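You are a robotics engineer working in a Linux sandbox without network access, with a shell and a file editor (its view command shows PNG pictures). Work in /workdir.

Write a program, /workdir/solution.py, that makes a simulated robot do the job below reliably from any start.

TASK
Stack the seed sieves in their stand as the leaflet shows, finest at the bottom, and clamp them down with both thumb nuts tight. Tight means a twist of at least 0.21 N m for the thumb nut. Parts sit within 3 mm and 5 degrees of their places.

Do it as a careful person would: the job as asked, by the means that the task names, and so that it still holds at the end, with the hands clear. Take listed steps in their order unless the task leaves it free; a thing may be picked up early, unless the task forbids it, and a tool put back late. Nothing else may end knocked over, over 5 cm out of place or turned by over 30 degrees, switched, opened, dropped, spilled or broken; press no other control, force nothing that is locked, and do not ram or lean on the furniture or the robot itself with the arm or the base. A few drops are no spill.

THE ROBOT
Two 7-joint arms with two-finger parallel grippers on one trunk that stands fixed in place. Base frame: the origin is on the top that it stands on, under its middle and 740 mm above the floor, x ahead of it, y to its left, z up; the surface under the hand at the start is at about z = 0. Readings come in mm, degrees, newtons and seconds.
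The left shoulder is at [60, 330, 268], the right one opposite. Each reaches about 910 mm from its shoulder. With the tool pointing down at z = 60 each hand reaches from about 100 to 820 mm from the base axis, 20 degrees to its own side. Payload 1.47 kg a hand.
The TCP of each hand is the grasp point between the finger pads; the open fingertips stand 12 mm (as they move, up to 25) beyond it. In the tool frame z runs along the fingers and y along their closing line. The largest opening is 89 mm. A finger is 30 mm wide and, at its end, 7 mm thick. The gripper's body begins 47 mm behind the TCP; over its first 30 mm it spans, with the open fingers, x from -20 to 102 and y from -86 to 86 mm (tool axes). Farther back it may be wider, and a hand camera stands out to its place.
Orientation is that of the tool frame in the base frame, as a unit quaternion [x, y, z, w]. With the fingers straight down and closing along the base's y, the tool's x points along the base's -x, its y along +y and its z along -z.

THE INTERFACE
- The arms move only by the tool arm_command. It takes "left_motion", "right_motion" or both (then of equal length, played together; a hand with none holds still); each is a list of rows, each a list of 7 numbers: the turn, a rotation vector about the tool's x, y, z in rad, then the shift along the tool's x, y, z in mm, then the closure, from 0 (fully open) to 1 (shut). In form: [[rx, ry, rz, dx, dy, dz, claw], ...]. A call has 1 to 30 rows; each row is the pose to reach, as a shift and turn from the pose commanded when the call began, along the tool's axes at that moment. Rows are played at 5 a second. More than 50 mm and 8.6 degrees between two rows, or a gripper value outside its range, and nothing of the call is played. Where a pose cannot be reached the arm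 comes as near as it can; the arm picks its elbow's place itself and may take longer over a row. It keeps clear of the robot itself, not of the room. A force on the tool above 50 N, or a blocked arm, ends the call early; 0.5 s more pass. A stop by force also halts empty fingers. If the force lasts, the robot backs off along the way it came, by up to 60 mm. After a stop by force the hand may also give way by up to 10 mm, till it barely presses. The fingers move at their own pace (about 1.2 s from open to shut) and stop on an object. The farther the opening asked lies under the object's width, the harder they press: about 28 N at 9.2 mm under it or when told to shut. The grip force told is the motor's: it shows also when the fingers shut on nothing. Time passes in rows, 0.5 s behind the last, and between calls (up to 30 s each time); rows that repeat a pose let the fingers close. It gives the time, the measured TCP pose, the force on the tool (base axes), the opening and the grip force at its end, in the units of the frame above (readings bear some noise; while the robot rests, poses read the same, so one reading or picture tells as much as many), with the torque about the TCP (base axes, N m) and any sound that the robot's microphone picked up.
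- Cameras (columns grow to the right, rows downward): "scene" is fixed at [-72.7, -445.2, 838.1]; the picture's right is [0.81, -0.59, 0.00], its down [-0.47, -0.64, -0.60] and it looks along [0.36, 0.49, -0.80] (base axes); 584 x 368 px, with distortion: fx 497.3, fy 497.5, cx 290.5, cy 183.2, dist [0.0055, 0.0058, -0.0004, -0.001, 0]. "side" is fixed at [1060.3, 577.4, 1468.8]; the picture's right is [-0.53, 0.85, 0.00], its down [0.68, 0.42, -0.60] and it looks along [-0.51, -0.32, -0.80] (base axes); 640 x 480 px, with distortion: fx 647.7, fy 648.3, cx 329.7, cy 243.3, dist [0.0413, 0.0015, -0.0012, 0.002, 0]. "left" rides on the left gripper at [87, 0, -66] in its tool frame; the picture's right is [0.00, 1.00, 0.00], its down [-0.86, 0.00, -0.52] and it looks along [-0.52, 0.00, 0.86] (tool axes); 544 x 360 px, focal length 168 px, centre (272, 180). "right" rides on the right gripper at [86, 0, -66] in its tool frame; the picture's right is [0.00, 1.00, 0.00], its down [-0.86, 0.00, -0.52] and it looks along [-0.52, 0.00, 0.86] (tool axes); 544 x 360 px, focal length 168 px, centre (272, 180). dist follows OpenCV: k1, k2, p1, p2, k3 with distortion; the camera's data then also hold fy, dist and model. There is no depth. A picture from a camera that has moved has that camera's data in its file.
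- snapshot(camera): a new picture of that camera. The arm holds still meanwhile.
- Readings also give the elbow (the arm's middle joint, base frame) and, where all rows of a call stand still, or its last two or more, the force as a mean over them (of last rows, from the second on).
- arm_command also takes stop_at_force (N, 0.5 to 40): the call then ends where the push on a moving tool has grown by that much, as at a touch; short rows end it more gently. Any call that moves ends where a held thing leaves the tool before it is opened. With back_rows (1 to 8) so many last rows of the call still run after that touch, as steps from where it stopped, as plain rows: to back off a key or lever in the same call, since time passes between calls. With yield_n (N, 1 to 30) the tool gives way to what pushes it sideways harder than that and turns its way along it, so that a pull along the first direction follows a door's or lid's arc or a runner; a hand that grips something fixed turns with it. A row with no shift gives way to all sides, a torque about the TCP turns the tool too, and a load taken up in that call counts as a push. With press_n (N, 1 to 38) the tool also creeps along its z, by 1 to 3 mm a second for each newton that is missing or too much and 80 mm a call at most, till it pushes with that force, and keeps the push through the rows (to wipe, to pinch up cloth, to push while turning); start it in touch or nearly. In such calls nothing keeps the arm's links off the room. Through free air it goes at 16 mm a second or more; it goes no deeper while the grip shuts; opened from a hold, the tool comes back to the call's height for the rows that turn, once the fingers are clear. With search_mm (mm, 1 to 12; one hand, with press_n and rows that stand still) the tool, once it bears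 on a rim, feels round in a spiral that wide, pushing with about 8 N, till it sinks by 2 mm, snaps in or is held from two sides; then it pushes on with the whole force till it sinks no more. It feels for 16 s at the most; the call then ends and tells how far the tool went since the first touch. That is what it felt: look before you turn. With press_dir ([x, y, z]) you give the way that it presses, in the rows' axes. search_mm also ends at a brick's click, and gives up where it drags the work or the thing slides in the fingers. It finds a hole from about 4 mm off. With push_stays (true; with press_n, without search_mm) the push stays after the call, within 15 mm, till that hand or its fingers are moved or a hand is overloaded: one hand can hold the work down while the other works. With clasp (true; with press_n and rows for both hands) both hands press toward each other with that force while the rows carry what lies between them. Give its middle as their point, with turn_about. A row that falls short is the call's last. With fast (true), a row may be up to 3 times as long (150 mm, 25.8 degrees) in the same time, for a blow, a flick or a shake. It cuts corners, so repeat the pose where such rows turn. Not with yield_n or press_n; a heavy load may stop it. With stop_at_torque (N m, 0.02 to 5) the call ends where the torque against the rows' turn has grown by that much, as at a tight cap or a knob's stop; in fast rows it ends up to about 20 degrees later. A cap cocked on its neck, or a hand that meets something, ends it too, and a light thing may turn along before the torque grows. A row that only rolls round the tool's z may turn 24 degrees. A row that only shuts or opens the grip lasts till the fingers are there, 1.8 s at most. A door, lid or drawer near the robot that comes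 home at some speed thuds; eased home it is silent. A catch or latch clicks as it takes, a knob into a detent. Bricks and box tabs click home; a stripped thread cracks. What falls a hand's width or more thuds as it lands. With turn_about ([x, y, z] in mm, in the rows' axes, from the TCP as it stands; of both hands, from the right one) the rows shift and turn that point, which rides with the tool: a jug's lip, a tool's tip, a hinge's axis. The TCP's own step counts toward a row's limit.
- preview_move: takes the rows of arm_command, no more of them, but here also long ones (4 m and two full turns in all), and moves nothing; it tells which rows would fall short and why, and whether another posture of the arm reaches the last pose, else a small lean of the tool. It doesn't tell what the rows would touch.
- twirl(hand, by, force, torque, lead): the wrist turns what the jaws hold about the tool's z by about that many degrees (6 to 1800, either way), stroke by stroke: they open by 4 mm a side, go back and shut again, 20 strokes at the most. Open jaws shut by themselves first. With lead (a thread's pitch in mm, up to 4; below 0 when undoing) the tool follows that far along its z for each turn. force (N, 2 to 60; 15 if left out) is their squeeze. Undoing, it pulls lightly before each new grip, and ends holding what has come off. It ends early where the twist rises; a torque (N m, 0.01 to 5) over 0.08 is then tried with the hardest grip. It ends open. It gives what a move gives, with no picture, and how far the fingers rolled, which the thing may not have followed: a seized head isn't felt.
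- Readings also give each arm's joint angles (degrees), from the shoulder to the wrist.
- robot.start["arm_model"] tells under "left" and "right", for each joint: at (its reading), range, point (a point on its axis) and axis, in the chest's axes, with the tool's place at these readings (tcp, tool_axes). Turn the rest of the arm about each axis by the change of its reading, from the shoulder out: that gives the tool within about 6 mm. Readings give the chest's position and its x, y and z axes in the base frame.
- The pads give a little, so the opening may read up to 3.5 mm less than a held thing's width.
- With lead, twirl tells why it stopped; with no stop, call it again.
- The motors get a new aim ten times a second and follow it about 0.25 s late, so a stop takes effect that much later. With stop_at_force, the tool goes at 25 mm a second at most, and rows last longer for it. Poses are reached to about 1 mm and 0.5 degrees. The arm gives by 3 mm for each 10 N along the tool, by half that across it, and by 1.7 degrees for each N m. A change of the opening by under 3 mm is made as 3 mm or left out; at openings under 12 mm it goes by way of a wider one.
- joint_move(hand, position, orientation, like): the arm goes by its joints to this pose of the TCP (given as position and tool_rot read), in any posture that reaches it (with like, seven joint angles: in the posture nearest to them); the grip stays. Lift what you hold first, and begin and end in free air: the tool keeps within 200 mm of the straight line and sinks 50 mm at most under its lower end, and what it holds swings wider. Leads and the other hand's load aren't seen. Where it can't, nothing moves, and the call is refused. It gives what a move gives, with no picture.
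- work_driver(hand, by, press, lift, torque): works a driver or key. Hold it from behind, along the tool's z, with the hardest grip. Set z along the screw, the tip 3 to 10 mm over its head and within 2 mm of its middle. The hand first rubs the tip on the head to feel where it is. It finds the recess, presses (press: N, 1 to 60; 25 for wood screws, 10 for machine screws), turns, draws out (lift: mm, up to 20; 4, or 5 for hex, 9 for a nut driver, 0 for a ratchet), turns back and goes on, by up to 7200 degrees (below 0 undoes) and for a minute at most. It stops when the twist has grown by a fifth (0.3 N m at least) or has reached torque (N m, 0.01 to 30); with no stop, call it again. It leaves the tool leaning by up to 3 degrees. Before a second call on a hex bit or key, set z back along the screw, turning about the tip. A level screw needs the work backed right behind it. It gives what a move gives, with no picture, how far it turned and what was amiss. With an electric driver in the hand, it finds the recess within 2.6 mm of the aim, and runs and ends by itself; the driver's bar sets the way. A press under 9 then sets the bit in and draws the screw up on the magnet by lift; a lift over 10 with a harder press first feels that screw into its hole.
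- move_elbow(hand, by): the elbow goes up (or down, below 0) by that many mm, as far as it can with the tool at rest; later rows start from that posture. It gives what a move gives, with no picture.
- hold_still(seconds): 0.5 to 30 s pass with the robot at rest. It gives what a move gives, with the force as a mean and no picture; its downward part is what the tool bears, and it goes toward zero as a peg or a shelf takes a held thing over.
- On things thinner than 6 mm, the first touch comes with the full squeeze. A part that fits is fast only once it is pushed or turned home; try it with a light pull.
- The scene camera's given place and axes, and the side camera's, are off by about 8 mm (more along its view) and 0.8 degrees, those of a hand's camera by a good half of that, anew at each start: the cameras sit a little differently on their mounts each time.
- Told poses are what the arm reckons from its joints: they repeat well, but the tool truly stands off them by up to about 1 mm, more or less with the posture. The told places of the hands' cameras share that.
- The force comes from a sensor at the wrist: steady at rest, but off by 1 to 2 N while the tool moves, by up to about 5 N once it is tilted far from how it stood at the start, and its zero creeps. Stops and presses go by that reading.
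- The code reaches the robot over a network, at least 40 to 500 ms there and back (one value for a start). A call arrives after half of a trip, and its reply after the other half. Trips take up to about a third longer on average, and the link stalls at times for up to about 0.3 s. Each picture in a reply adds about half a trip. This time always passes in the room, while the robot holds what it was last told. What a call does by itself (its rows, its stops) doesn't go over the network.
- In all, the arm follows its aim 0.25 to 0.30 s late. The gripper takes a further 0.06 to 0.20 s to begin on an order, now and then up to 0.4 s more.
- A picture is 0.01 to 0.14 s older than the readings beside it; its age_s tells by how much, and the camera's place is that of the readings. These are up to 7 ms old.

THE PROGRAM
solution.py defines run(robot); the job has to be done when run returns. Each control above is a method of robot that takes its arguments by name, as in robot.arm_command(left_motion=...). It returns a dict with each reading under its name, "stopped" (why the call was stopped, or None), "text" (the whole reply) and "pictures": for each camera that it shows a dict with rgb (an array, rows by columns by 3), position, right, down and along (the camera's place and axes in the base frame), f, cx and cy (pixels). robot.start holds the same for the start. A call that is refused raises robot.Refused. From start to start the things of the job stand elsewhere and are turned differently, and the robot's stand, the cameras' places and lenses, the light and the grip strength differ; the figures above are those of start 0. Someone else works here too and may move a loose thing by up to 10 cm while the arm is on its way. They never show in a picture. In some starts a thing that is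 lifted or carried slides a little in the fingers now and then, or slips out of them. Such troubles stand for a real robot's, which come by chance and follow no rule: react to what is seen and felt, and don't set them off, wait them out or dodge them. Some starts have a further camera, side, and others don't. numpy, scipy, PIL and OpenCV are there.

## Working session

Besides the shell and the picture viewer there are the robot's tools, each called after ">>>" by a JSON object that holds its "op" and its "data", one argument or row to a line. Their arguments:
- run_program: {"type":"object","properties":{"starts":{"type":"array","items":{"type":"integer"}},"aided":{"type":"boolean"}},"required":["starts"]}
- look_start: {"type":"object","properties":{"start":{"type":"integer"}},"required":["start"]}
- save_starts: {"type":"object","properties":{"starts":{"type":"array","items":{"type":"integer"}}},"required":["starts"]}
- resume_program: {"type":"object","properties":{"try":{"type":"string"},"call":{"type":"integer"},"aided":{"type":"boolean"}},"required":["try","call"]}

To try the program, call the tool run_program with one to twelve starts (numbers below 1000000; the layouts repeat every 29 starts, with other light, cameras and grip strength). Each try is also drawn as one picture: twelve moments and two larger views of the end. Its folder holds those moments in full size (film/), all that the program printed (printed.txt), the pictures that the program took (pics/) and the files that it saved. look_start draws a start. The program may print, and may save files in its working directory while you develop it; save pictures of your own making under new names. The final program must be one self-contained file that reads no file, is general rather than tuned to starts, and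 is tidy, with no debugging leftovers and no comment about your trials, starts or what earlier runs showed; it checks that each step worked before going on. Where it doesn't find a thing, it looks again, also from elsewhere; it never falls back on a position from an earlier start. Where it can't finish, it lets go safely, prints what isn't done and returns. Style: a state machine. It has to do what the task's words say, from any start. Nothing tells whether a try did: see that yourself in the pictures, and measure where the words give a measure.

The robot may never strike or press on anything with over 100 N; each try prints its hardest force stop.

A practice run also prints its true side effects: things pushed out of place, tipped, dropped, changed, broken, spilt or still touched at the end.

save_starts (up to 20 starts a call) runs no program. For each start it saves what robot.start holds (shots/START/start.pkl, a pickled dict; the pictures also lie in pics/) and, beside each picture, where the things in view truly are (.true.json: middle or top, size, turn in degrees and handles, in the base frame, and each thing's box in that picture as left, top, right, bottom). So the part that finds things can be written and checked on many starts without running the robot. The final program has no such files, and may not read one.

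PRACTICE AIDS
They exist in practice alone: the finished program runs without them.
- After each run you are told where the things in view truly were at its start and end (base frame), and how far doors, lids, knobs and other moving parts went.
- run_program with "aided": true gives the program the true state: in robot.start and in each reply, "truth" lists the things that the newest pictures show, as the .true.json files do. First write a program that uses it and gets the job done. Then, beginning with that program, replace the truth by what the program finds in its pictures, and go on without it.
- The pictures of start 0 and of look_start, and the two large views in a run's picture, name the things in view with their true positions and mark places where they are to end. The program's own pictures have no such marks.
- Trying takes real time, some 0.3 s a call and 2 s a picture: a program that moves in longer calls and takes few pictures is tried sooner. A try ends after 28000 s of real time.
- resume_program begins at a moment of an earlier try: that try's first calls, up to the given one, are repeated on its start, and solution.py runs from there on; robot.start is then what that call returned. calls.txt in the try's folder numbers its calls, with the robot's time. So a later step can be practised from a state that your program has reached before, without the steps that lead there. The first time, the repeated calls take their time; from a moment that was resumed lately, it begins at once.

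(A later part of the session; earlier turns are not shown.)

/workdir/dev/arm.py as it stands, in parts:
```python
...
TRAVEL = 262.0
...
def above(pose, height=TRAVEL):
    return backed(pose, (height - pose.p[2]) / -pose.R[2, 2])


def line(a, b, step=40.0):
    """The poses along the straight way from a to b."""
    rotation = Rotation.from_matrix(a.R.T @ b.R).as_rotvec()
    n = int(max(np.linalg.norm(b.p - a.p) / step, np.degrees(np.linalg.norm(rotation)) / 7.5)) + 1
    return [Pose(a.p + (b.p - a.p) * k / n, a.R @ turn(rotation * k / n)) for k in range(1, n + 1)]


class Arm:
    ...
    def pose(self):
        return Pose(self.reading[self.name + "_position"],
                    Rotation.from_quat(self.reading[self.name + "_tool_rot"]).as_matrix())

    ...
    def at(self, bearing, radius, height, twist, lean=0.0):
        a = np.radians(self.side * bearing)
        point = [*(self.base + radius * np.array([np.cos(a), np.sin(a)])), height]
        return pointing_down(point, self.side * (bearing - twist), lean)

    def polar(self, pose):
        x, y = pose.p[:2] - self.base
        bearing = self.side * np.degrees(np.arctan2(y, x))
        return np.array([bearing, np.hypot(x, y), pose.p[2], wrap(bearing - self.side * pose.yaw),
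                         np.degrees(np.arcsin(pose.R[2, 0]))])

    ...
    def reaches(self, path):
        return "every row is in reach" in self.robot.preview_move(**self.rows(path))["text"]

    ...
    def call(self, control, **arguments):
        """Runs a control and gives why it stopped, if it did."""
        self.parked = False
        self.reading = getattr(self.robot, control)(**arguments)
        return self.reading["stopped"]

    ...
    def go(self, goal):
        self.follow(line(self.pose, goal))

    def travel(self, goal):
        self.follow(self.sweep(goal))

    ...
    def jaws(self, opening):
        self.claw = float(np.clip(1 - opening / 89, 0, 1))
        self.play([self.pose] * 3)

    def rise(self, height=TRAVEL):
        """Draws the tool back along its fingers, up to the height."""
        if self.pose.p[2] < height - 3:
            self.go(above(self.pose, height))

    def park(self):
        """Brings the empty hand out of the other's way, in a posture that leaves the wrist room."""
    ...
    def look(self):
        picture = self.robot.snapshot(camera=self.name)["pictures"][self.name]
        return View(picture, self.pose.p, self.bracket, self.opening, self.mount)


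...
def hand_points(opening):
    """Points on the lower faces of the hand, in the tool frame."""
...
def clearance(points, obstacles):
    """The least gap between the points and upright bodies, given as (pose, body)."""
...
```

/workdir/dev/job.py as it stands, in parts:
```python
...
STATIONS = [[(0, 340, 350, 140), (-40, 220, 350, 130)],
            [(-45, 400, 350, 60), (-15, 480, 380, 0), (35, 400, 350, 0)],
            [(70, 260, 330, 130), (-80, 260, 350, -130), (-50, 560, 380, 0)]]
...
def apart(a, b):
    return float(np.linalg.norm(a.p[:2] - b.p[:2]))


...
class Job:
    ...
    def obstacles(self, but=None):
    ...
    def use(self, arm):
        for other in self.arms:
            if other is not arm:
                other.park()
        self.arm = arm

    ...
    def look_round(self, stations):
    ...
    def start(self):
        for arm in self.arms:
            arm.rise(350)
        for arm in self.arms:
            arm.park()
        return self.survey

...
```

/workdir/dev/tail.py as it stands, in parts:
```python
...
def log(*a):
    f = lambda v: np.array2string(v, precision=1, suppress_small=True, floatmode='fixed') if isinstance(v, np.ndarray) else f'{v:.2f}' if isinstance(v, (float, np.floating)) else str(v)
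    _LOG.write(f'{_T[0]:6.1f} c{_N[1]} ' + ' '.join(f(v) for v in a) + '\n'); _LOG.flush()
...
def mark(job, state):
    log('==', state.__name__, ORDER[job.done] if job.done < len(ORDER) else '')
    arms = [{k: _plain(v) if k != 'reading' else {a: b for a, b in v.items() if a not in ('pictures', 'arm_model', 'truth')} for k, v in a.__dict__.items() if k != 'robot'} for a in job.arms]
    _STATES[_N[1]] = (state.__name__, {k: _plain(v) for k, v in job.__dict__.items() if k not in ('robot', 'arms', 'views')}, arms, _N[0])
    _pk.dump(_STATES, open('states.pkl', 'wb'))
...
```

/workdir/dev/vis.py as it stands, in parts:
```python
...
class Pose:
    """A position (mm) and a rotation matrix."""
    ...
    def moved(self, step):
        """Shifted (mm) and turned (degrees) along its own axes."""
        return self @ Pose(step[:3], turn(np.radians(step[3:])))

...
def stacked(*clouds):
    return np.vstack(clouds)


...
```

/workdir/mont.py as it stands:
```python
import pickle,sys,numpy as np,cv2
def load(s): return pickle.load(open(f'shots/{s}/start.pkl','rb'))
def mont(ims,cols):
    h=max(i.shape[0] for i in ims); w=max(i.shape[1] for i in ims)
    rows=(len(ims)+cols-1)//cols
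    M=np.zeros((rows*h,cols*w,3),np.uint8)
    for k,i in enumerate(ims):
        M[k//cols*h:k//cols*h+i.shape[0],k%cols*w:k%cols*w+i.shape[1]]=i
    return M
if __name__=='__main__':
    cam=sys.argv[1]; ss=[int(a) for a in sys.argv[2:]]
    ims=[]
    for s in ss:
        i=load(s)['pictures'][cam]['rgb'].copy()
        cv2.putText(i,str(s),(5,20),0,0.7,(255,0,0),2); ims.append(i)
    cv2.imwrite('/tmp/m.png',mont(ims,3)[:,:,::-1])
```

```bash
cd /workdir/dev; cat arm.py; cat tail.py; cat tv.py; cat exp_drop.py; cat around.sh
```

```text
# ---------------------------------------------------------------- the arms

TRAVEL = 262.0
PARK = (30, 330, 380, 0)
PARK_JOINTS = [-30, -35, 0, 125, 0, 88, 0]


class Trouble(Exception):
    """A step did not go as planned."""


def wrap(degrees, period=360):
    return (degrees + period / 2) % period - period / 2


def pointing_down(point, yaw, lean=0.0):
    """A tool pose with the camera toward yaw; lean swings the fingers toward the camera's side."""
    return Pose(point, spin(yaw) @ np.diag([1.0, -1.0, -1.0]) @ turn([0, np.radians(lean), 0]))


def backed(pose, distance):
    return pose @ Pose([0, 0, -distance])


def shifted(pose, shift):
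    return Pose(pose.p + shift, pose.R)


def above(pose, height=TRAVEL):
    return backed(pose, (height - pose.p[2]) / -pose.R[2, 2])


def line(a, b, step=40.0):
    """The poses along the straight way from a to b."""
    rotation = Rotation.from_matrix(a.R.T @ b.R).as_rotvec()
    n = int(max(np.linalg.norm(b.p - a.p) / step, np.degrees(np.linalg.norm(rotation)) / 7.5)) + 1
    return [Pose(a.p + (b.p - a.p) * k / n, a.R @ turn(rotation * k / n)) for k in range(1, n + 1)]


class Arm:
    """One arm with its gripper and camera.

    Places are also given around the arm's base as (bearing, radius, height, twist[, lean]): the bearing
    grows toward the arm's own side, and at no twist the camera points away from the base.
    """

    def __init__(self, robot, name):
        self.robot, self.name = robot, name
        self.side = 1 if name == "left" else -1
        self.base = np.array([60.0, 330.0 * self.side])
        self.reading = robot.start
        self.bracket = self.pose.inverse() @ camera_pose(robot.start["pictures"][name])
        self.mount = np.zeros(8)
        self.claw = 0.0
        self.parked = self.calibrated = False

    @property
    def pose(self):
        return Pose(self.reading[self.name + "_position"],
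                    Rotation.from_quat(self.reading[self.name + "_tool_rot"]).as_matrix())

    @property
    def opening(self):
        return self.reading[self.name + "_opening"]

    def at(self, bearing, radius, height, twist, lean=0.0):
        a = np.radians(self.side * bearing)
        point = [*(self.base + radius * np.array([np.cos(a), np.sin(a)])), height]
        return pointing_down(point, self.side * (bearing - twist), lean)

    def polar(self, pose):
        x, y = pose.p[:2] - self.base
        bearing = self.side * np.degrees(np.arctan2(y, x))
        return np.array([bearing, np.hypot(x, y), pose.p[2], wrap(bearing - self.side * pose.yaw),
                         np.degrees(np.arcsin(pose.R[2, 0]))])

    def sweep(self, goal, rows=None):
        """The way to goal around the arm's base, on which the wrist stays within its range."""
        a, b = self.polar(self.pose), self.polar(goal)
        bearing, radius, height, twist, lean = b - a
        length = np.linalg.norm([np.radians(bearing) * max(a[1], b[1]), radius, height])
        n = rows or int(max(length / 40, np.hypot(bearing - twist, lean) / 7.5)) + 1
        return [self.at(*(a + (b - a) * k / n)) for k in range(1, n)] + [goal]

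    def rows(self, path):
        steps = [self.pose.inverse() @ pose for pose in path]
        return {self.name + "_motion": [[*Rotation.from_matrix(s.R).as_rotvec().tolist(), *s.p.tolist(), self.claw]
                                        for s in steps]}

    def reaches(self, path):
        return "every row is in reach" in self.robot.preview_move(**self.rows(path))["text"]

    def can_fetch(self, grasp):
        """Tells whether the arm gets to the grasp from above, with a little to spare."""
        bearing, radius, height, twist, lean = self.polar(grasp)
        spare = self.at(bearing, radius + (10 if radius > 400 else -10), height, twist, lean)
        return self.reaches(self.sweep(above(spare), 8) + line(above(spare), backed(spare, -3), 60))

    def call(self, control, **arguments):
        """Runs a control and gives why it stopped, if it did."""
        self.parked = False
        self.reading = getattr(self.robot, control)(**arguments)
        return self.reading["stopped"]

    def play(self, path, **options):
        for k in range(0, len(path), 24):
            stopped = self.call("arm_command", **self.rows(path[k:k + 24]), **options)
            if stopped:
                return stopped
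        return None

    def follow(self, path):
        """Moves through free air and comes to rest."""
        stopped = self.play(path + [path[-1]] * 2)
        if stopped:
            raise Trouble(stopped)
        if np.linalg.norm(self.pose.p - path[-1].p) > 8:
            raise Trouble(f"the {self.name} arm fell short")

    def go(self, goal):
        self.follow(line(self.pose, goal))

    def travel(self, goal):
        self.follow(self.sweep(goal))

    def settle(self, goal, within=0.8):
        """Goes to goal, and goes there anew from a little way back till it stands within so many mm of it."""
        self.go(goal)
        for _ in range(5):
            miss = self.pose.inverse() @ goal
            if np.hypot(*miss.p[:2]) < within and abs(miss.yaw) < 0.6 * within:
                break
            self.follow([goal.moved([0, 0, -15, 0, 0, 2])] * 2 + [goal])

    def feel(self, goal, force, step):
        """Goes toward goal till it touches something, and tells whether it did."""
        stopped = self.play(line(self.pose, goal, step), stop_at_force=force)
        if stopped and "as much as was asked" not in stopped:
            raise Trouble(stopped)
        if not stopped and np.linalg.norm(self.pose.p - goal.p) > 4:
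            raise Trouble(f"the {self.name} arm fell short")
        return bool(stopped)

    def jaws(self, opening):
        self.claw = float(np.clip(1 - opening / 89, 0, 1))
        self.play([self.pose] * 3)

    def rise(self, height=TRAVEL):
        """Draws the tool back along its fingers, up to the height."""
        if self.pose.p[2] < height - 3:
            self.go(above(self.pose, height))

    def park(self):
        """Brings the empty hand out of the other's way, in a posture that leaves the wrist room."""
        if self.parked:
            return
        self.rise()
        self.claw = 0.0
        bearing, radius, height = self.polar(self.pose)[:3]
        self.go(Pose(self.at(bearing, np.clip(radius, 240, 480), max(height, 340), 0).p, self.pose.R))
        goal = self.at(*PARK)
        try:
            stopped = self.call("joint_move", hand=self.name, position=goal.p.tolist(),
                                orientation=Rotation.from_matrix(goal.R).as_quat().tolist(), like=PARK_JOINTS)
        except self.robot.Refused:
            stopped = self.play(self.sweep(goal))
        if stopped:
            raise Trouble(stopped)
        self.parked = True

    def look(self):
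        picture = self.robot.snapshot(camera=self.name)["pictures"][self.name]
        return View(picture, self.pose.p, self.bracket, self.opening, self.mount)


# ---------------------------------------------------------------- keeping the hand clear of things

# Half length, half width, corner radius and height of each loose part.
BODIES = {kind: (0, 0, 39, 36) for kind in SIEVES + ("pan", "lid")}
BODIES.update(bar=(72, 16, 0, 14), nut=(0, 0, 19, 32))


def block(xs, ys, zs):
    spread = [np.linspace(a, b, int(abs(b - a) / 7) + 2) for a, b in (xs, ys)]
    return np.stack(np.meshgrid(*spread, zs), axis=-1).reshape(-1, 3)


def hand_points(opening):
    """Points on the lower faces of the hand, in the tool frame."""
    half, tip = opening / 2, fingertip(opening)
    jaw = stacked(block((-15, 15), (half, half + 7), [tip]), block((-15, 15), (half + 7, half + 15), [tip - 30]),
                  block((-17, 17), (half, half + 28), [tip - 45]), block((-17, 17), (45, half * 0.8 + 51), [-47]))
    return stacked(jaw, jaw * [1, -1, 1], block((-26, 26), (-52, 52), [-47]), block((-38, 38), (-52, 52), [-62]),
                   block((-58, -38), (-15, 15), [-85]), block((38, 72), (-4, 4), [-62]),
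                   block((72, 106), (-13, 13), [-60]), circle(50, -160), circle(25, -160))


def clearance(points, obstacles):
    """The least gap between the points and upright bodies, given as (pose, body)."""
    least = np.inf
    for pose, (a, b, radius, top) in obstacles:
        q = pose.inverse()(points)
        beside = np.hypot(np.maximum(np.abs(q[:, 0]) - a, 0), np.maximum(np.abs(q[:, 1]) - b, 0)) - radius
        least = min(least, np.maximum(beside, q[:, 2] - top).min())
    return least


import pickle as _pk, traceback as _tb
_T = [0.0]; _N = [0, 0]; _LOG = open('log.txt', 'w') if __name__ != 'offline' else None
def log(*a):
    f = lambda v: np.array2string(v, precision=1, suppress_small=True, floatmode='fixed') if isinstance(v, np.ndarray) else f'{v:.2f}' if isinstance(v, (float, np.floating)) else str(v)
    _LOG.write(f'{_T[0]:6.1f} c{_N[1]} ' + ' '.join(f(v) for v in a) + '\n'); _LOG.flush()
class _Spy:
    def __init__(s, robot, resumed):
        s.r = robot; s.start = robot.start; s.Refused = robot.Refused; s.last = robot.start
        s.br = {}
        for h in ('left', 'right'):
            if not resumed:
                b = Pose(s.start[h + '_position'], Rotation.from_quat(s.start[h + '_tool_rot']).as_matrix()).inverse() @ camera_pose(s.start['pictures'][h]); s.br[h] = (b.p, b.R)
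    def __getattr__(s, name):
        fn = getattr(s.r, name)
        def call(**kw):
            _N[1] += 1
            try:
                r = fn(**kw)
            except s.r.Refused as e:
                log('   !! refused', name, e); raise
            if name == 'snapshot':
                _N[0] += 1; d = dict(r); d['state'] = {k: v for k, v in s.last.items() if k not in ('pictures', 'arm_model', 'truth')}; d['bracket'] = s.br
                if _SAVE: _pk.dump(d, open(f'snap_{_N[0]:03d}_{kw["camera"]}.pkl', 'wb'))
                job = _J[0]; t = ''
                if r.get('truth') and job.done < len(ORDER) and job.part:
                    p = np.array(s.last[kw['camera'] + '_position'])
                    c = [t for t in r['truth'] if job.kind in t['name']]
                    if c:
                        t = min(c, key=lambda t: np.linalg.norm(t['centre'] - p)); t = f"truth {t['centre']} y{t['yaw']} t{t['tilt']} " + str({k: v for k, v in t.items() if k not in ('name', 'centre', 'yaw', 'tilt', 'foot_top_z', 'size', 'box')} or '')
                log('   snap', _N[0], t)
            elif name != 'preview_move':
                s.last = r; _T[0] = r['time']
                ex = [l for l in r['text'].split('\n') if not l.startswith(('left_', 'right_', 'time', 'chest', 'stops so far', 'left joints allow', 'right joints allow')) and 'by as much as was asked' not in l]
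                if ex: log('   !', name, ' | '.join(ex)[:400])
            return r
        return call
_J = [None]; _SAVE = True; _STATES = {}; _RESUME = None; _EXP = None
def _plain(o):
    if isinstance(o, Pose): return ('Pose', o.p, o.R)
    if isinstance(o, Part): return ('Part', id(o), {k: _plain(v) for k, v in o.__dict__.items()})
    if isinstance(o, Arm): return ('Arm', o.name)
    if isinstance(o, list): return [_plain(v) for v in o]
    if isinstance(o, dict): return {k: _plain(v) for k, v in o.items()}
    return o
def _rich(o, job, parts):
    if isinstance(o, tuple) and len(o) and isinstance(o[0], str):
        if o[0] == 'Pose': return Pose(o[1], o[2])
        if o[0] == 'Arm': return job.arms[o[1] == 'right']
        if o[0] == 'Part':
            if o[1] not in parts:
                parts[o[1]] = Part.__new__(Part); parts[o[1]].__dict__.update(_rich(o[2], job, parts))
            return parts[o[1]]
    if isinstance(o, list): return [_rich(v, job, parts) for v in o]
    if isinstance(o, dict): return {k: _rich(v, job, parts) for k, v in o.items()}
    return o
def mark(job, state):
    log('==', state.__name__, ORDER[job.done] if job.done < len(ORDER) else '')
    arms = [{k: _plain(v) if k != 'reading' else {a: b for a, b in v.items() if a not in ('pictures', 'arm_model', 'truth')} for k, v in a.__dict__.items() if k != 'robot'} for a in job.arms]
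    _STATES[_N[1]] = (state.__name__, {k: _plain(v) for k, v in job.__dict__.items() if k not in ('robot', 'arms', 'views')}, arms, _N[0])
    _pk.dump(_STATES, open('states.pkl', 'wb'))
def run(robot):
    spy = _Spy(robot, _RESUME is not None); state = None
    if _RESUME:
        import base64
        call, (name, d, arms, snaps) = _pk.loads(base64.b64decode(_RESUME)); _N[:] = [snaps, call]
        spy.start = dict(arms[0]['reading'], pictures={h: dict(position=[0, 0, 0], right=[1, 0, 0], down=[0, 1, 0], along=[0, 0, 1]) for h in ('left', 'right')})
        job = Job(spy)
        for a, v in zip(job.arms, arms):
            a.__dict__.update(_rich(v, job, {})); a.mount = np.r_[a.mount, 0, 0][:8]; spy.br[a.name] = (a.bracket.p, a.bracket.R)
        spy.last = max((a.reading for a in job.arms), key=lambda r: r['time'])
        job.__dict__.update(_rich(d, job, {})); state = getattr(job, name)
    else:
        job = Job(spy)
    _J[0] = job
    try:
        _EXP(job) if _EXP else job.run(state)
        print('END', job.done, int(_T[0]))
    except Exception:
        log(_tb.format_exc()); print('EXC', job.done, _tb.format_exc()[-150:])
def _tr(job, names, low=50):
    r = job.robot.r.snapshot(camera=job.arm.name)
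    log('      T', ' | '.join(f"{t['name'][-5:]} {t['centre']} y{t['yaw']} t{t['tilt']} {t['foot_top_z']}" for t in r['truth'] if any(n in t['name'] for n in names) and t['centre'][2] > low))
def _F(job):
    arm = job.arm
    log('   at', arm.pose.p, arm.pose.yaw, arm.pose.tilt, arm.reading[arm.name + '_ft_force'], arm.reading[arm.name + '_torque'], arm.opening, arm.reading[arm.name + '_joint angles'])
import sys,glob,pickle,time; sys.path[:0]=['/workdir','/workdir/dev']
import numpy as np, cv2
from vis import *
from mont import mont
np.set_printoptions(precision=2,suppress=True,linewidth=170)
KIND={'pan':'pan','blue':'blue','green':'green','yellow':'yellow','red':'red','lid':'lid','bar':'bar','nut':'nut','stand':'stand','leaflet':'leaflet'}
def kindof(t): return [k for k in KIND if k in t['name']][0]
def tpose(t): return Pose([*t['centre'][:2],t['foot_top_z'][0]],spin(t['yaw']))
def loadview(f,mounts):
    r=pickle.load(open(f,'rb')); h=list(r['pictures'])[0]; st=r['state']
    v=View(r['pictures'][h],st[h+'_position'],r.get('bracket') and Pose(*r['bracket'][h]) or Pose(st[h+'_position'],Rotation.from_quat(st[h+'_tool_rot']).as_matrix()).inverse()@camera_pose(r['pictures'][h]),st[h+'_opening'],mounts[h])
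    v.raw=r['pictures'][h]['rgb']; v.truth=r.get('truth'); v.hand=h; v.name=f.split('/')[-1][5:-4]
    return v
def draw(v,items,sc=2,mask=True,reach=2):
    im=v.raw.copy()
    if mask: im[v.open==0]=im[v.open==0]*0.6+np.array([90,0,90])
    im=cv2.resize(im,None,fx=sc,fy=sc,interpolation=cv2.INTER_CUBIC)
    for kind,pose in items:
        P,N,G,_=v.edges(kind,pose,reach); p=v.project(pose(P)); q=p+N*(G-(p*N).sum(1))[:,None]
        for a,b in zip(p,q):
            cv2.circle(im,tuple(((a+.5)*sc-.5).round().astype(int)),0,(255,0,255),-1); cv2.circle(im,tuple(((b+.5)*sc-.5).round().astype(int)),0,(0,255,255),-1)
    cv2.putText(im,v.name,(5,16),0,0.5,(255,0,0),1)
    return im
def show(ims,cols): cv2.imwrite('/tmp/m.png',mont(ims,cols)[:,:,::-1])
def state(run,after):
    s=pickle.load(open(f'/workdir/runs/{run}/states.pkl','rb')); c=min(k for k in s if k>=after); return s[c]
def mounts_of(run,after=60): return {a['name']:np.r_[a['mount'],0,0][:8] for a in state(run,after)[2]}
def snap(run,n,M): return loadview(glob.glob(f'/workdir/runs/{run}/snap_{n:03d}*')[0],M)
def crop(v,point,K=6,h=150,w=150,marks=(),im=None):
    im=cv2.resize(v.raw,None,fx=K,fy=K,interpolation=cv2.INTER_CUBIC) if im is None else im
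    for pts,c in marks:
        for p in v.project(pts): cv2.circle(im,tuple(((p+.5)*K-.5).round().astype(int)),1,c,-1)
    c=(v.project(np.array(point,float))*K).astype(int); im=cv2.copyMakeBorder(im,h,h,w,w,0); c=np.clip(c,0,[im.shape[1]-2*w,im.shape[0]-2*h])
    return im[c[1]:c[1]+2*h,c[0]:c[0]+2*w]
def _EXP(job):
    """Drops each part at a chance point of its usual way, and tells how it lies."""
    rng = np.random.default_rng(int(job.robot.start['left_position'][0] * 10))
    state = job.start
    while state and state.__name__ != 'choose': state = state()
    def truth(kind, near):
        ts = [t for c in ('scene', job.arm.name) for t in job.robot.r.snapshot(camera=c)['truth'] if kind in t['name']]
        return min(ts, key=lambda t: np.linalg.norm(np.array(t['centre'][:2]) - near[:2])) if ts else None
    for turn_ in range(60):
        try:
            state = job.choose
            if job.done == 9: return
            while state.__name__ != 'carry':
                state = state()
                if state.__name__ in ('give_up', 'survey'): return
            arm = job.arm; n = job.__dict__.setdefault('n', {}); n[job.done] = n.get(job.done, 0) + 1
            if n[job.done] > (1 if job.kind != 'nut' else 4):
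                while state.__name__ != 'choose': state = state()
                continue
            path = arm.sweep(job.holding(HOVER)); mode = rng.uniform(0.2, 1.3)
            if mode < 1:
                k = int(mode * len(path)); arm.play(path[:k]) if k else None; arm.claw = 0; arm.play(path[k:k + 3] + [path[min(k + 2, len(path) - 1)]] * 4)
            else:
                arm.follow(path); arm.jaws(89)
            job.grip = None; arm.call('hold_still', seconds=2)
            t = truth(job.kind, arm.pose.p)
            rel = job.stand.inverse()(t['centre']) if t else None
            log('DROP', job.kind, mode, job.stand.inverse()(arm.pose.p)[:2], '->', rel, t and (t['tilt'], t['foot_top_z']))
            print(job.kind, f'{mode:.1f}', rel.round() if t else None, t and t['tilt'])
            if not t or t['tilt'] > 4: return
            if t['foot_top_z'][0] > 2:
                if job.kind == 'nut' or abs(t['foot_top_z'][0] - SEAT[job.kind]) > 2 or np.hypot(*rel[:2]) > 3: return
                job.done += 1; continue
            job.loose.append(Part(job.kind, Pose([*t['centre'][:2], 0], spin(t['yaw']))))
        except Trouble as e:
            print('T', e); return
_SAVE = False
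#!/bin/bash
# around.sh RUN N(before) M(after) [which]
grep -v "snap [0-9]* $" /workdir/runs/$1/log.txt | cut -c1-${W:-210} | grep -m ${4:-1} -B $2 -A $3 "${P:-TROUBLE}"
```

```bash
cd /workdir; ls runs | tr '\n' ' '; echo; for d in runs/024_*; do echo "== $d"; cat $d/printed.txt | head -20; done; ls runs/024_start12 | head -20; dev/around.sh 024_start12 12 3 1; P="fell short|T the" dev/around.sh 024_start12 12 3 1; tail -15 runs/024_start12/log.txt | cut -c1-250
```

```text
002_start1 004_start0 005_start0 006_start0 007_start0 008_start11 009_start4 010_start4 011_start1 011_start10 011_start11 011_start12 011_start13 011_start2 011_start3 011_start5 011_start6 011_start7 011_start8 011_start9 012_start0 013_start0 014_start4 015_start4 016_start4 017_start4 018_start4 019_start4 020_start4 021_start4 022_start0 022_start1 022_start2 022_start3 022_start5 022_start6 022_start7 022_start8 023_start3 024_start10 024_start12 024_start14 024_start15 024_start16 024_start9 
== runs/024_start10
pan 0.7 [127.  66.  18.] 0
blue 1.1 [-1. -0. 64.] 0
T stopped in row 5 (right hand): the held thing left the tool; the commanded pose is now the measured one
END 2 205
== runs/024_start12
pan 1.2 [ 0.  1. 34.] 0
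blue 0.9 [ 33. 184.  18.] 0
T the left arm fell short
END 1 208
== runs/024_start14
pan 0.3 [306.  -0.  18.] 180
END 0 95
== runs/024_start15
pan 0.9 [-64. 208.  18.] 0
blue 0.9 [ 53. 207.  18.] 0
green 0.8 [ 75. 133.  18.] 180
END 2 304
== runs/024_start16
T stopped in row 5 (right hand): the held thing left the tool; the commanded pose is now the measured one
END 0 102
== runs/024_start9
pan 0.6 [184. 108.  18.] 0
blue 0.4 [-323.  -76.   18.] 0
green 0.5 [238. 134.  39.] 90
END 2 268
calls.txt
film
film.png
log.txt
pics
printed.txt
solution.py
 169.8 c90    snap 27 truth [346.0, 367.0, 251.0] y-118.0 t0 
 169.8 c90   held [-0.2 -0.0 -0.1] 0.45 0.97 77.50
 177.5 c93 DROP blue 0.89 [-0.4 -0.1] -> [ 32.9 184.2  18.0] (0, [0.0, 36.0])
 182.5 c96   grasp blue left [-32.4 583.0  33.3 -26.4  30.0]
 188.5 c98    snap 28 truth [554.0, 17.0, 18.0] y-78.0 t0 
 188.5 c98   seen [555.0  18.0   0.0] -78.00 1.00
 191.6 c100    snap 29 truth [554.0, 17.0, 18.0] y-78.0 t0 
 191.6 c100   seen [554.1  18.1   0.0] -78.00 1.00
 196.3 c103    snap 30 truth [554.0, 17.0, 18.0] y-78.0 t0 
 196.3 c103   seen [554.1  17.9   0.0] -78.00 0.93
 198.8 c105    snap 31 truth [554.0, 17.0, 18.0] y-78.0 t0 
 198.8 c105   grip [-15.2   0.0  29.9] 78.00
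 202.0 c107    snap 32 truth [423.0, 32.0, 246.0] y-78.0 t0 
 202.0 c107   held [-1.2 -0.1  0.1] 31.17 1.00 78.00
 208.1 c109    ! arm_command left hand out of reach, approached as far as the arm can: row 4 (row 4: the arm would meet the robot's body; short by 11.0 mm and 0.0 degrees)
```

View /workdir/start0/pics/000_side.png

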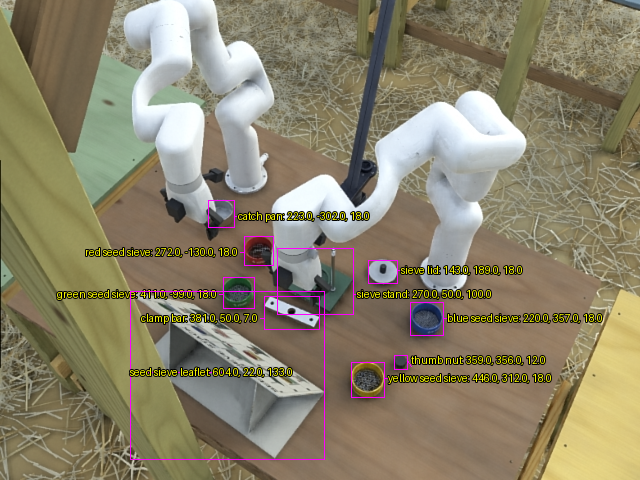

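```bash
cd /workdir; for d in runs/02[2-4]_*; do if grep -q "left the tool" $d/log.txt; then echo "=== $d ($(grep -c '! .*left the tool' $d/log.txt))"; P="! .*left the tool" W=190 dev/around.sh $(basename $d) 6 0 2; fi; done
```

```text
=== runs/022_start5 (1)
 345.9 c255 == take lid
 348.1 c257    snap 69 truth [316.0, 424.0, 18.0] y77.0 t0 
 348.1 c257   grip [-0.1  0.0 36.9] 17.90
 350.5 c259    snap 70 truth [315.0, 425.0, 242.0] y77.0 t0 
 350.5 c259   held [-0.8 -0.3  1.1] 1.53 0.90 17.90
 350.5 c259 == carry lid
 352.2 c260    ! arm_command stopped in row 5 (left hand): the held thing left the tool; the commanded pose is now the measured one
=== runs/022_start6 (1)
 278.3 c219 == take red
 280.3 c221    snap 58 truth [147.0, -197.0, 18.0] y-130.0 t0 
 280.3 c221   grip [ 6.6  0.0 31.0] 78.00
 282.6 c223    snap 59 truth [154.0, -135.0, 248.0] y-126.0 t1 
 282.6 c223   held [-0.3  0.0  1.0] 14.18 0.99 77.50
 282.6 c223 == move_aside red
 290.1 c226    ! arm_command stopped in row 6 (right hand): the held thing left the tool; the commanded pose is now the measured one
=== runs/022_start7 (1)
 154.4 c86   held [-0.1  0.2 -0.1] 0.18 0.99 77.70
 154.4 c86 == carry blue
 157.9 c88    snap 28 truth [370.0, -50.0, 251.0] y74.0 t0 
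 157.9 c88   held [-0.2  0.1 -0.1] 0.45 0.95 77.70
 157.9 c88   stand [370.1 -50.5   0.0] -89.97 0.96
 159.7 c89 == seat blue
 161.1 c90    ! arm_command heard: thud | stopped in row 4 (left hand): the held thing left the tool; the commanded pose is now the measured one
=== runs/024_start10 (1)
 198.3 c115    snap 36 truth [357.0, -258.0, 18.0] y-8.0 t0 
 198.3 c115   seen [ 357.5 -257.3    0.0] 0.00 0.93
 200.6 c117    snap 37 truth [357.0, -258.0, 18.0] y-8.0 t0 
 200.6 c117   grip [-0.2  0.0 28.6] 77.50
 203.3 c119    snap 38 truth [357.0, -257.0, 251.0] y-8.0 t0 
 203.3 c119   held [-0.5 -0.2  0.2] 0.11 0.84 77.50
 205.5 c120    ! arm_command heard: thud | stopped in row 5 (right hand): the held thing left the tool; the commanded pose is now the measured one
=== runs/024_start16 (1)
  93.7 c44    snap 14 truth [505.0, -27.0, 18.0] y9.0 t0 
  93.7 c44   seen [504.6 -26.8   0.0] 0.00 1.00
  98.3 c47    snap 15 truth [505.0, -27.0, 18.0] y9.0 t0 
  98.3 c47   seen [504.5 -27.3   0.0] 0.00 1.00
 100.8 c49    snap 16 truth [506.0, -27.0, 18.0] y9.0 t0 
 100.8 c49   grip [-0.9  0.0 28.3] 77.60
 102.9 c50    ! arm_command stopped in row 5 (right hand): the held thing left the tool; the commanded pose is now the measured one
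```

```bash
cd /workdir; ls runs/024_start15/film runs/024_start15/pics | head -40; tail -3 runs/024_start15/calls.txt | cut -c1-300; cat start0/pics/000_side.true.json 2>/dev/null | head -c 2500; ls start0/pics shots 2>/dev/null | head -30
```

```text
runs/024_start15/film:
00_0s.png
01_19s.png
02_48s.png
03_68s.png
04_89s.png
05_114s.png
06_137s.png
07_173s.png
08_207s.png
09_231s.png
10_289s.png
11_305s.png

runs/024_start15/pics:
000_left.json
000_left.png
000_right.json
000_right.png
000_scene.json
000_scene.png
000_side.json
000_side.png
012_left.json
012_left.png
014_left.json
014_left.png
021_right.json
021_right.png
023_right.json
023_right.png
026_right.json
026_right.png
028_right.json
028_right.png
031_right.json
031_right.png
033_right.json
033_right.png
040_left.json
187 304.5 s hold_still
188 304.7 s snapshot
189 305.0 s snapshot
shots:
0
1
10
11
12
13
14
15
16
17
18
19
2
20
21
22
23
24
25
26
27
28
29
3
30
31
32
33
34
```

```bash
cd /workdir/dev; cat mont.py; python3 - <<'P'
import glob,cv2,numpy as np
from mont import mont
ims=[]
for r in ('024_start14','024_start15','024_start9'):
    f=sorted(g for g in glob.glob(f'/workdir/runs/{r}/pics/*.png') if 'left' in g or 'right' in g)[-1]
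    print(f); ims.append(cv2.resize(cv2.imread(f),None,fx=1.5,fy=1.5,interpolation=cv2.INTER_CUBIC))
cv2.imwrite('/tmp/m.png',mont(ims,2))
P
python3 -c "
import json,glob
f=glob.glob('/workdir/shots/0/**/*side*true.json',recursive=True)[0]
for t in json.load(open(f)) if isinstance(json.load(open(f)),list) else json.load(open(f)).values(): print(t)
"
```

```text
/workdir/runs/024_start14/pics/070_right.png
/workdir/runs/024_start15/pics/222_right.png
/workdir/runs/024_start9/pics/178_right.png
0.0
[{'name': 'catch pan', 'centre': [223.0, -302.0, 18.0], 'size': [78.0, 78.0, 36.0], 'yaw': 163.0, 'tilt': 0, 'foot_top_z': [0.0, 36.0], 'box': [208, 200, 234, 227]}, {'name': 'blue seed sieve', 'centre': [220.0, 357.0, 18.0], 'size': [78.0, 78.0, 36.0], 'yaw': -31.0, 'tilt': 0, 'foot_top_z': [0.0, 36.0], 'box': [410, 302, 443, 335]}, {'name': 'green seed sieve', 'centre': [411.0, -99.0, 18.0], 'size': [78.0, 78.0, 36.0], 'yaw': -44.0, 'tilt': 0, 'foot_top_z': [0.0, 36.0], 'box': [223, 277, 254, 308]}, {'name': 'yellow seed sieve', 'centre': [446.0, 312.0, 18.0], 'size': [78.0, 78.0, 36.0], 'yaw': 69.0, 'tilt': 0, 'foot_top_z': [0.0, 36.0], 'box': [351, 362, 384, 397]}, {'name': 'red seed sieve', 'centre': [272.0, -130.0, 18.0], 'size': [78.0, 78.0, 36.0], 'yaw': -56.0, 'tilt': 0, 'foot_top_z': [0.0, 36.0], 'box': [244, 236, 273, 265]}, {'name': 'sieve lid', 'centre': [143.0, 189.0, 18.0], 'size': [78.0, 78.0, 35.0], 'yaw': 20.0, 'tilt': 0, 'foot_top_z': [0.0, 35.0], 'box': [368, 260, 397, 283]}, {'name': 'clamp bar', 'centre': [381.0, 50.0, 7.0], 'size': [144.0, 32.0, 14.0], 'yaw': -84.0, 'tilt': 0, 'foot_top_z': [0.0, 14.0], 'box': [264, 296, 319, 329]}, {'name': 'thumb nut', 'centre': [55.0, -126.0, 12.0], 'size': [32.0, 32.0, 23.0], 'yaw': 141.0, 'tilt': 0, 'foot_top_z': [0.0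, 23.0]}, {'name': 'thumb nut', 'centre': [359.0, 356.0, 12.0], 'size': [32.0, 32.0, 23.0], 'yaw': -163.0, 'tilt': 0, 'foot_top_z': [0.0, 23.0], 'box': [394, 355, 407, 369]}, {'name': 'seed sieve leaflet', 'centre': [604.0, 22.0, 133.0], 'size': [420.0, 193.0, 265.0], 'yaw': -94.0, 'tilt': 0, 'foot_top_z': [0.0, 265.0], 'box': [130, 291, 324, 459]}, {'name': 'sieve stand', 'centre': [270.0, 50.0, 100.0], 'size': [170.0, 120.0, 200.0], 'yaw': -90.0, 'tilt': 0, 'foot_top_z': [0.0, 200.0], 'box': [277, 248, 353, 314]}]cat: mont.py: No such file or directory
```

View /tmp/m.png

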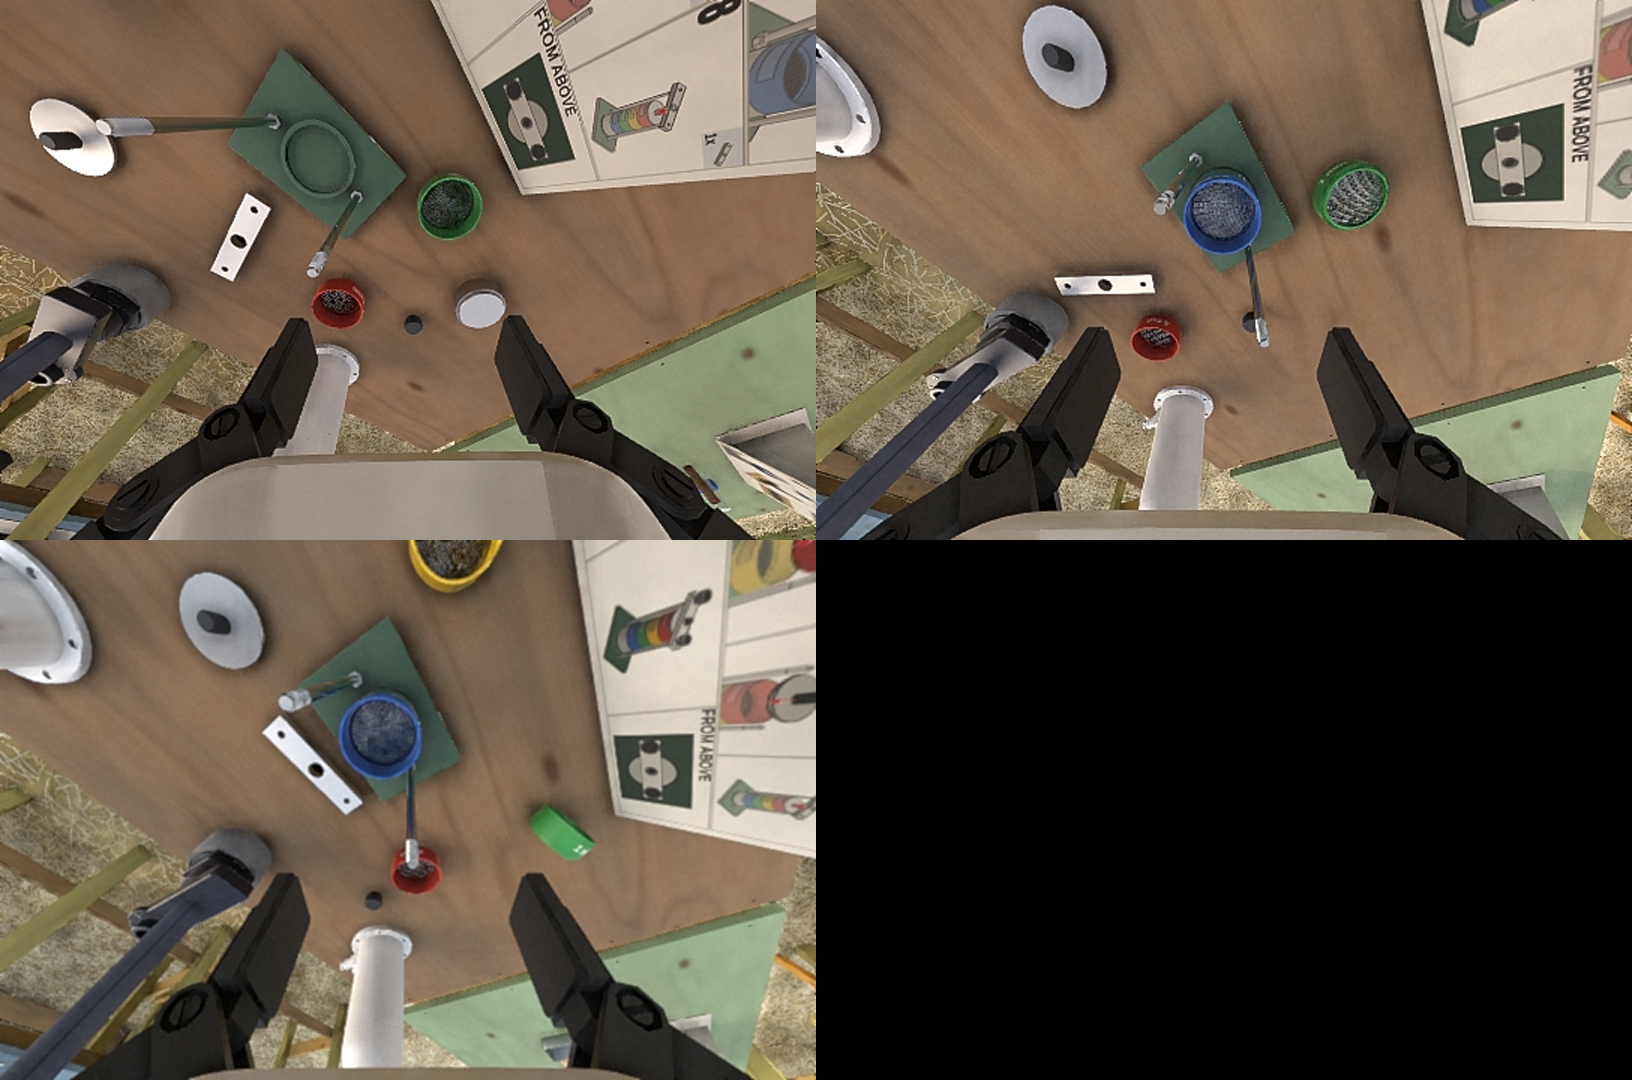

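```bash
cd /workdir/dev; cat > exp_fall.py <<'E'
def _EXP(job):
    """Lets every part fall somewhere, turned, and takes pictures of it from four sides."""
    rng = np.random.default_rng(int(job.robot.start['left_position'][0] * 10))
    state = job.start
    while state and state.__name__ != 'choose': state = state()
    mark(job, job.choose)
    fallen = []; meta = []
    base_obst = job.obstacles
    job.obstacles = lambda but=None: base_obst(but) + fallen
    job.stack_top = lambda: 20
    def truth(kind, near):
        ts = [t for c in ('scene', job.arm.name) for t in job.robot.r.snapshot(camera=c)['truth'] if kind in t['name']]
        return min(ts, key=lambda t: np.linalg.norm(np.array(t['centre'][:2]) - near[:2])) if ts else None
    for job.done in range(9):
        try:
            state = job.choose
            while state.__name__ not in ('carry', 'move_aside', 'give_up', 'survey'): state = state()
            if state.__name__ in ('give_up', 'survey'): continue
            arm = job.arm
            for _ in range(200):
                near = rng.random() < 0.3
                goal = arm.at(rng.uniform(-60, 10), rng.uniform(330, 480), 262, rng.uniform(-50, 50))
                d = apart(goal, job.stand); gap = clearance(goal.p[None] * [1, 1, 0], job.obstacles())
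                if abs(goal.p[1]) < 400 and ((60 < d < 110) if near else gap > 60): break
            arm.travel(goal)
            b, r, h, tw, _ = arm.polar(goal)
            if not near:
                low = arm.at(b, r, rng.uniform(110, 200), tw, rng.uniform(40, 85))
                if clearance(low(hand_points(89)), job.obstacles()) > 40 and arm.reaches(line(goal, low)): arm.go(low)
            arm.jaws(89); job.grip = None; at = arm.pose.p
            arm.go(goal); arm.call('hold_still', seconds=2)
            t = truth(job.kind, at)
            log('DROP', job.kind, near, t); print(job.kind, near, t and (t['centre'], t['tilt']), end='; ')
            if not t: continue
            c = np.array(t['centre']); fallen.append((Pose([*c[:2], 0]), (0, 0, 45 if job.kind != 'nut' else 20, t['foot_top_z'][1])))
            spot = Pose(c + [*rng.normal(0, 8, 2), 0]); first = _N[0] + 1
            arm = min(job.arms, key=lambda a: np.linalg.norm(c[:2] - a.base)); job.use(arm); arm.park()
            b, r = arm.polar(spot)[:2]
            for twist in (130, 45, -40, -125):
                top = arm.at(b, np.clip(r, 220, 600), TRAVEL, twist).moved([25, 0, 0, 0, 0, 0])
                arm.travel(top)
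                for h in np.arange(c[2] + 90, TRAVEL, 20):
                    low = above(top, h)
                    if clearance(stacked(*[above(top, z)(hand_points(89)) for z in np.arange(h, TRAVEL, 30)]), job.obstacles()) > 20:
                        arm.go(low); break
                arm.look(); arm.rise()
            meta.append((job.kind, t, first))
        except (Trouble, job.robot.Refused) as e:
            print('T', e); job.grip = None; job.arm.jaws(89); job.arm.park()
    first = _N[0] + 1
    for stations in STATIONS[:2]: job.look_round(stations)
    _pk.dump((meta, first, _N[0] + 1), open('meta.pkl', 'wb'))
E
cat vis.py arm.py job.py tail.py exp_fall.py > ../solution.py; python3 -m py_compile ../solution.py
```

```text
(no output)
```

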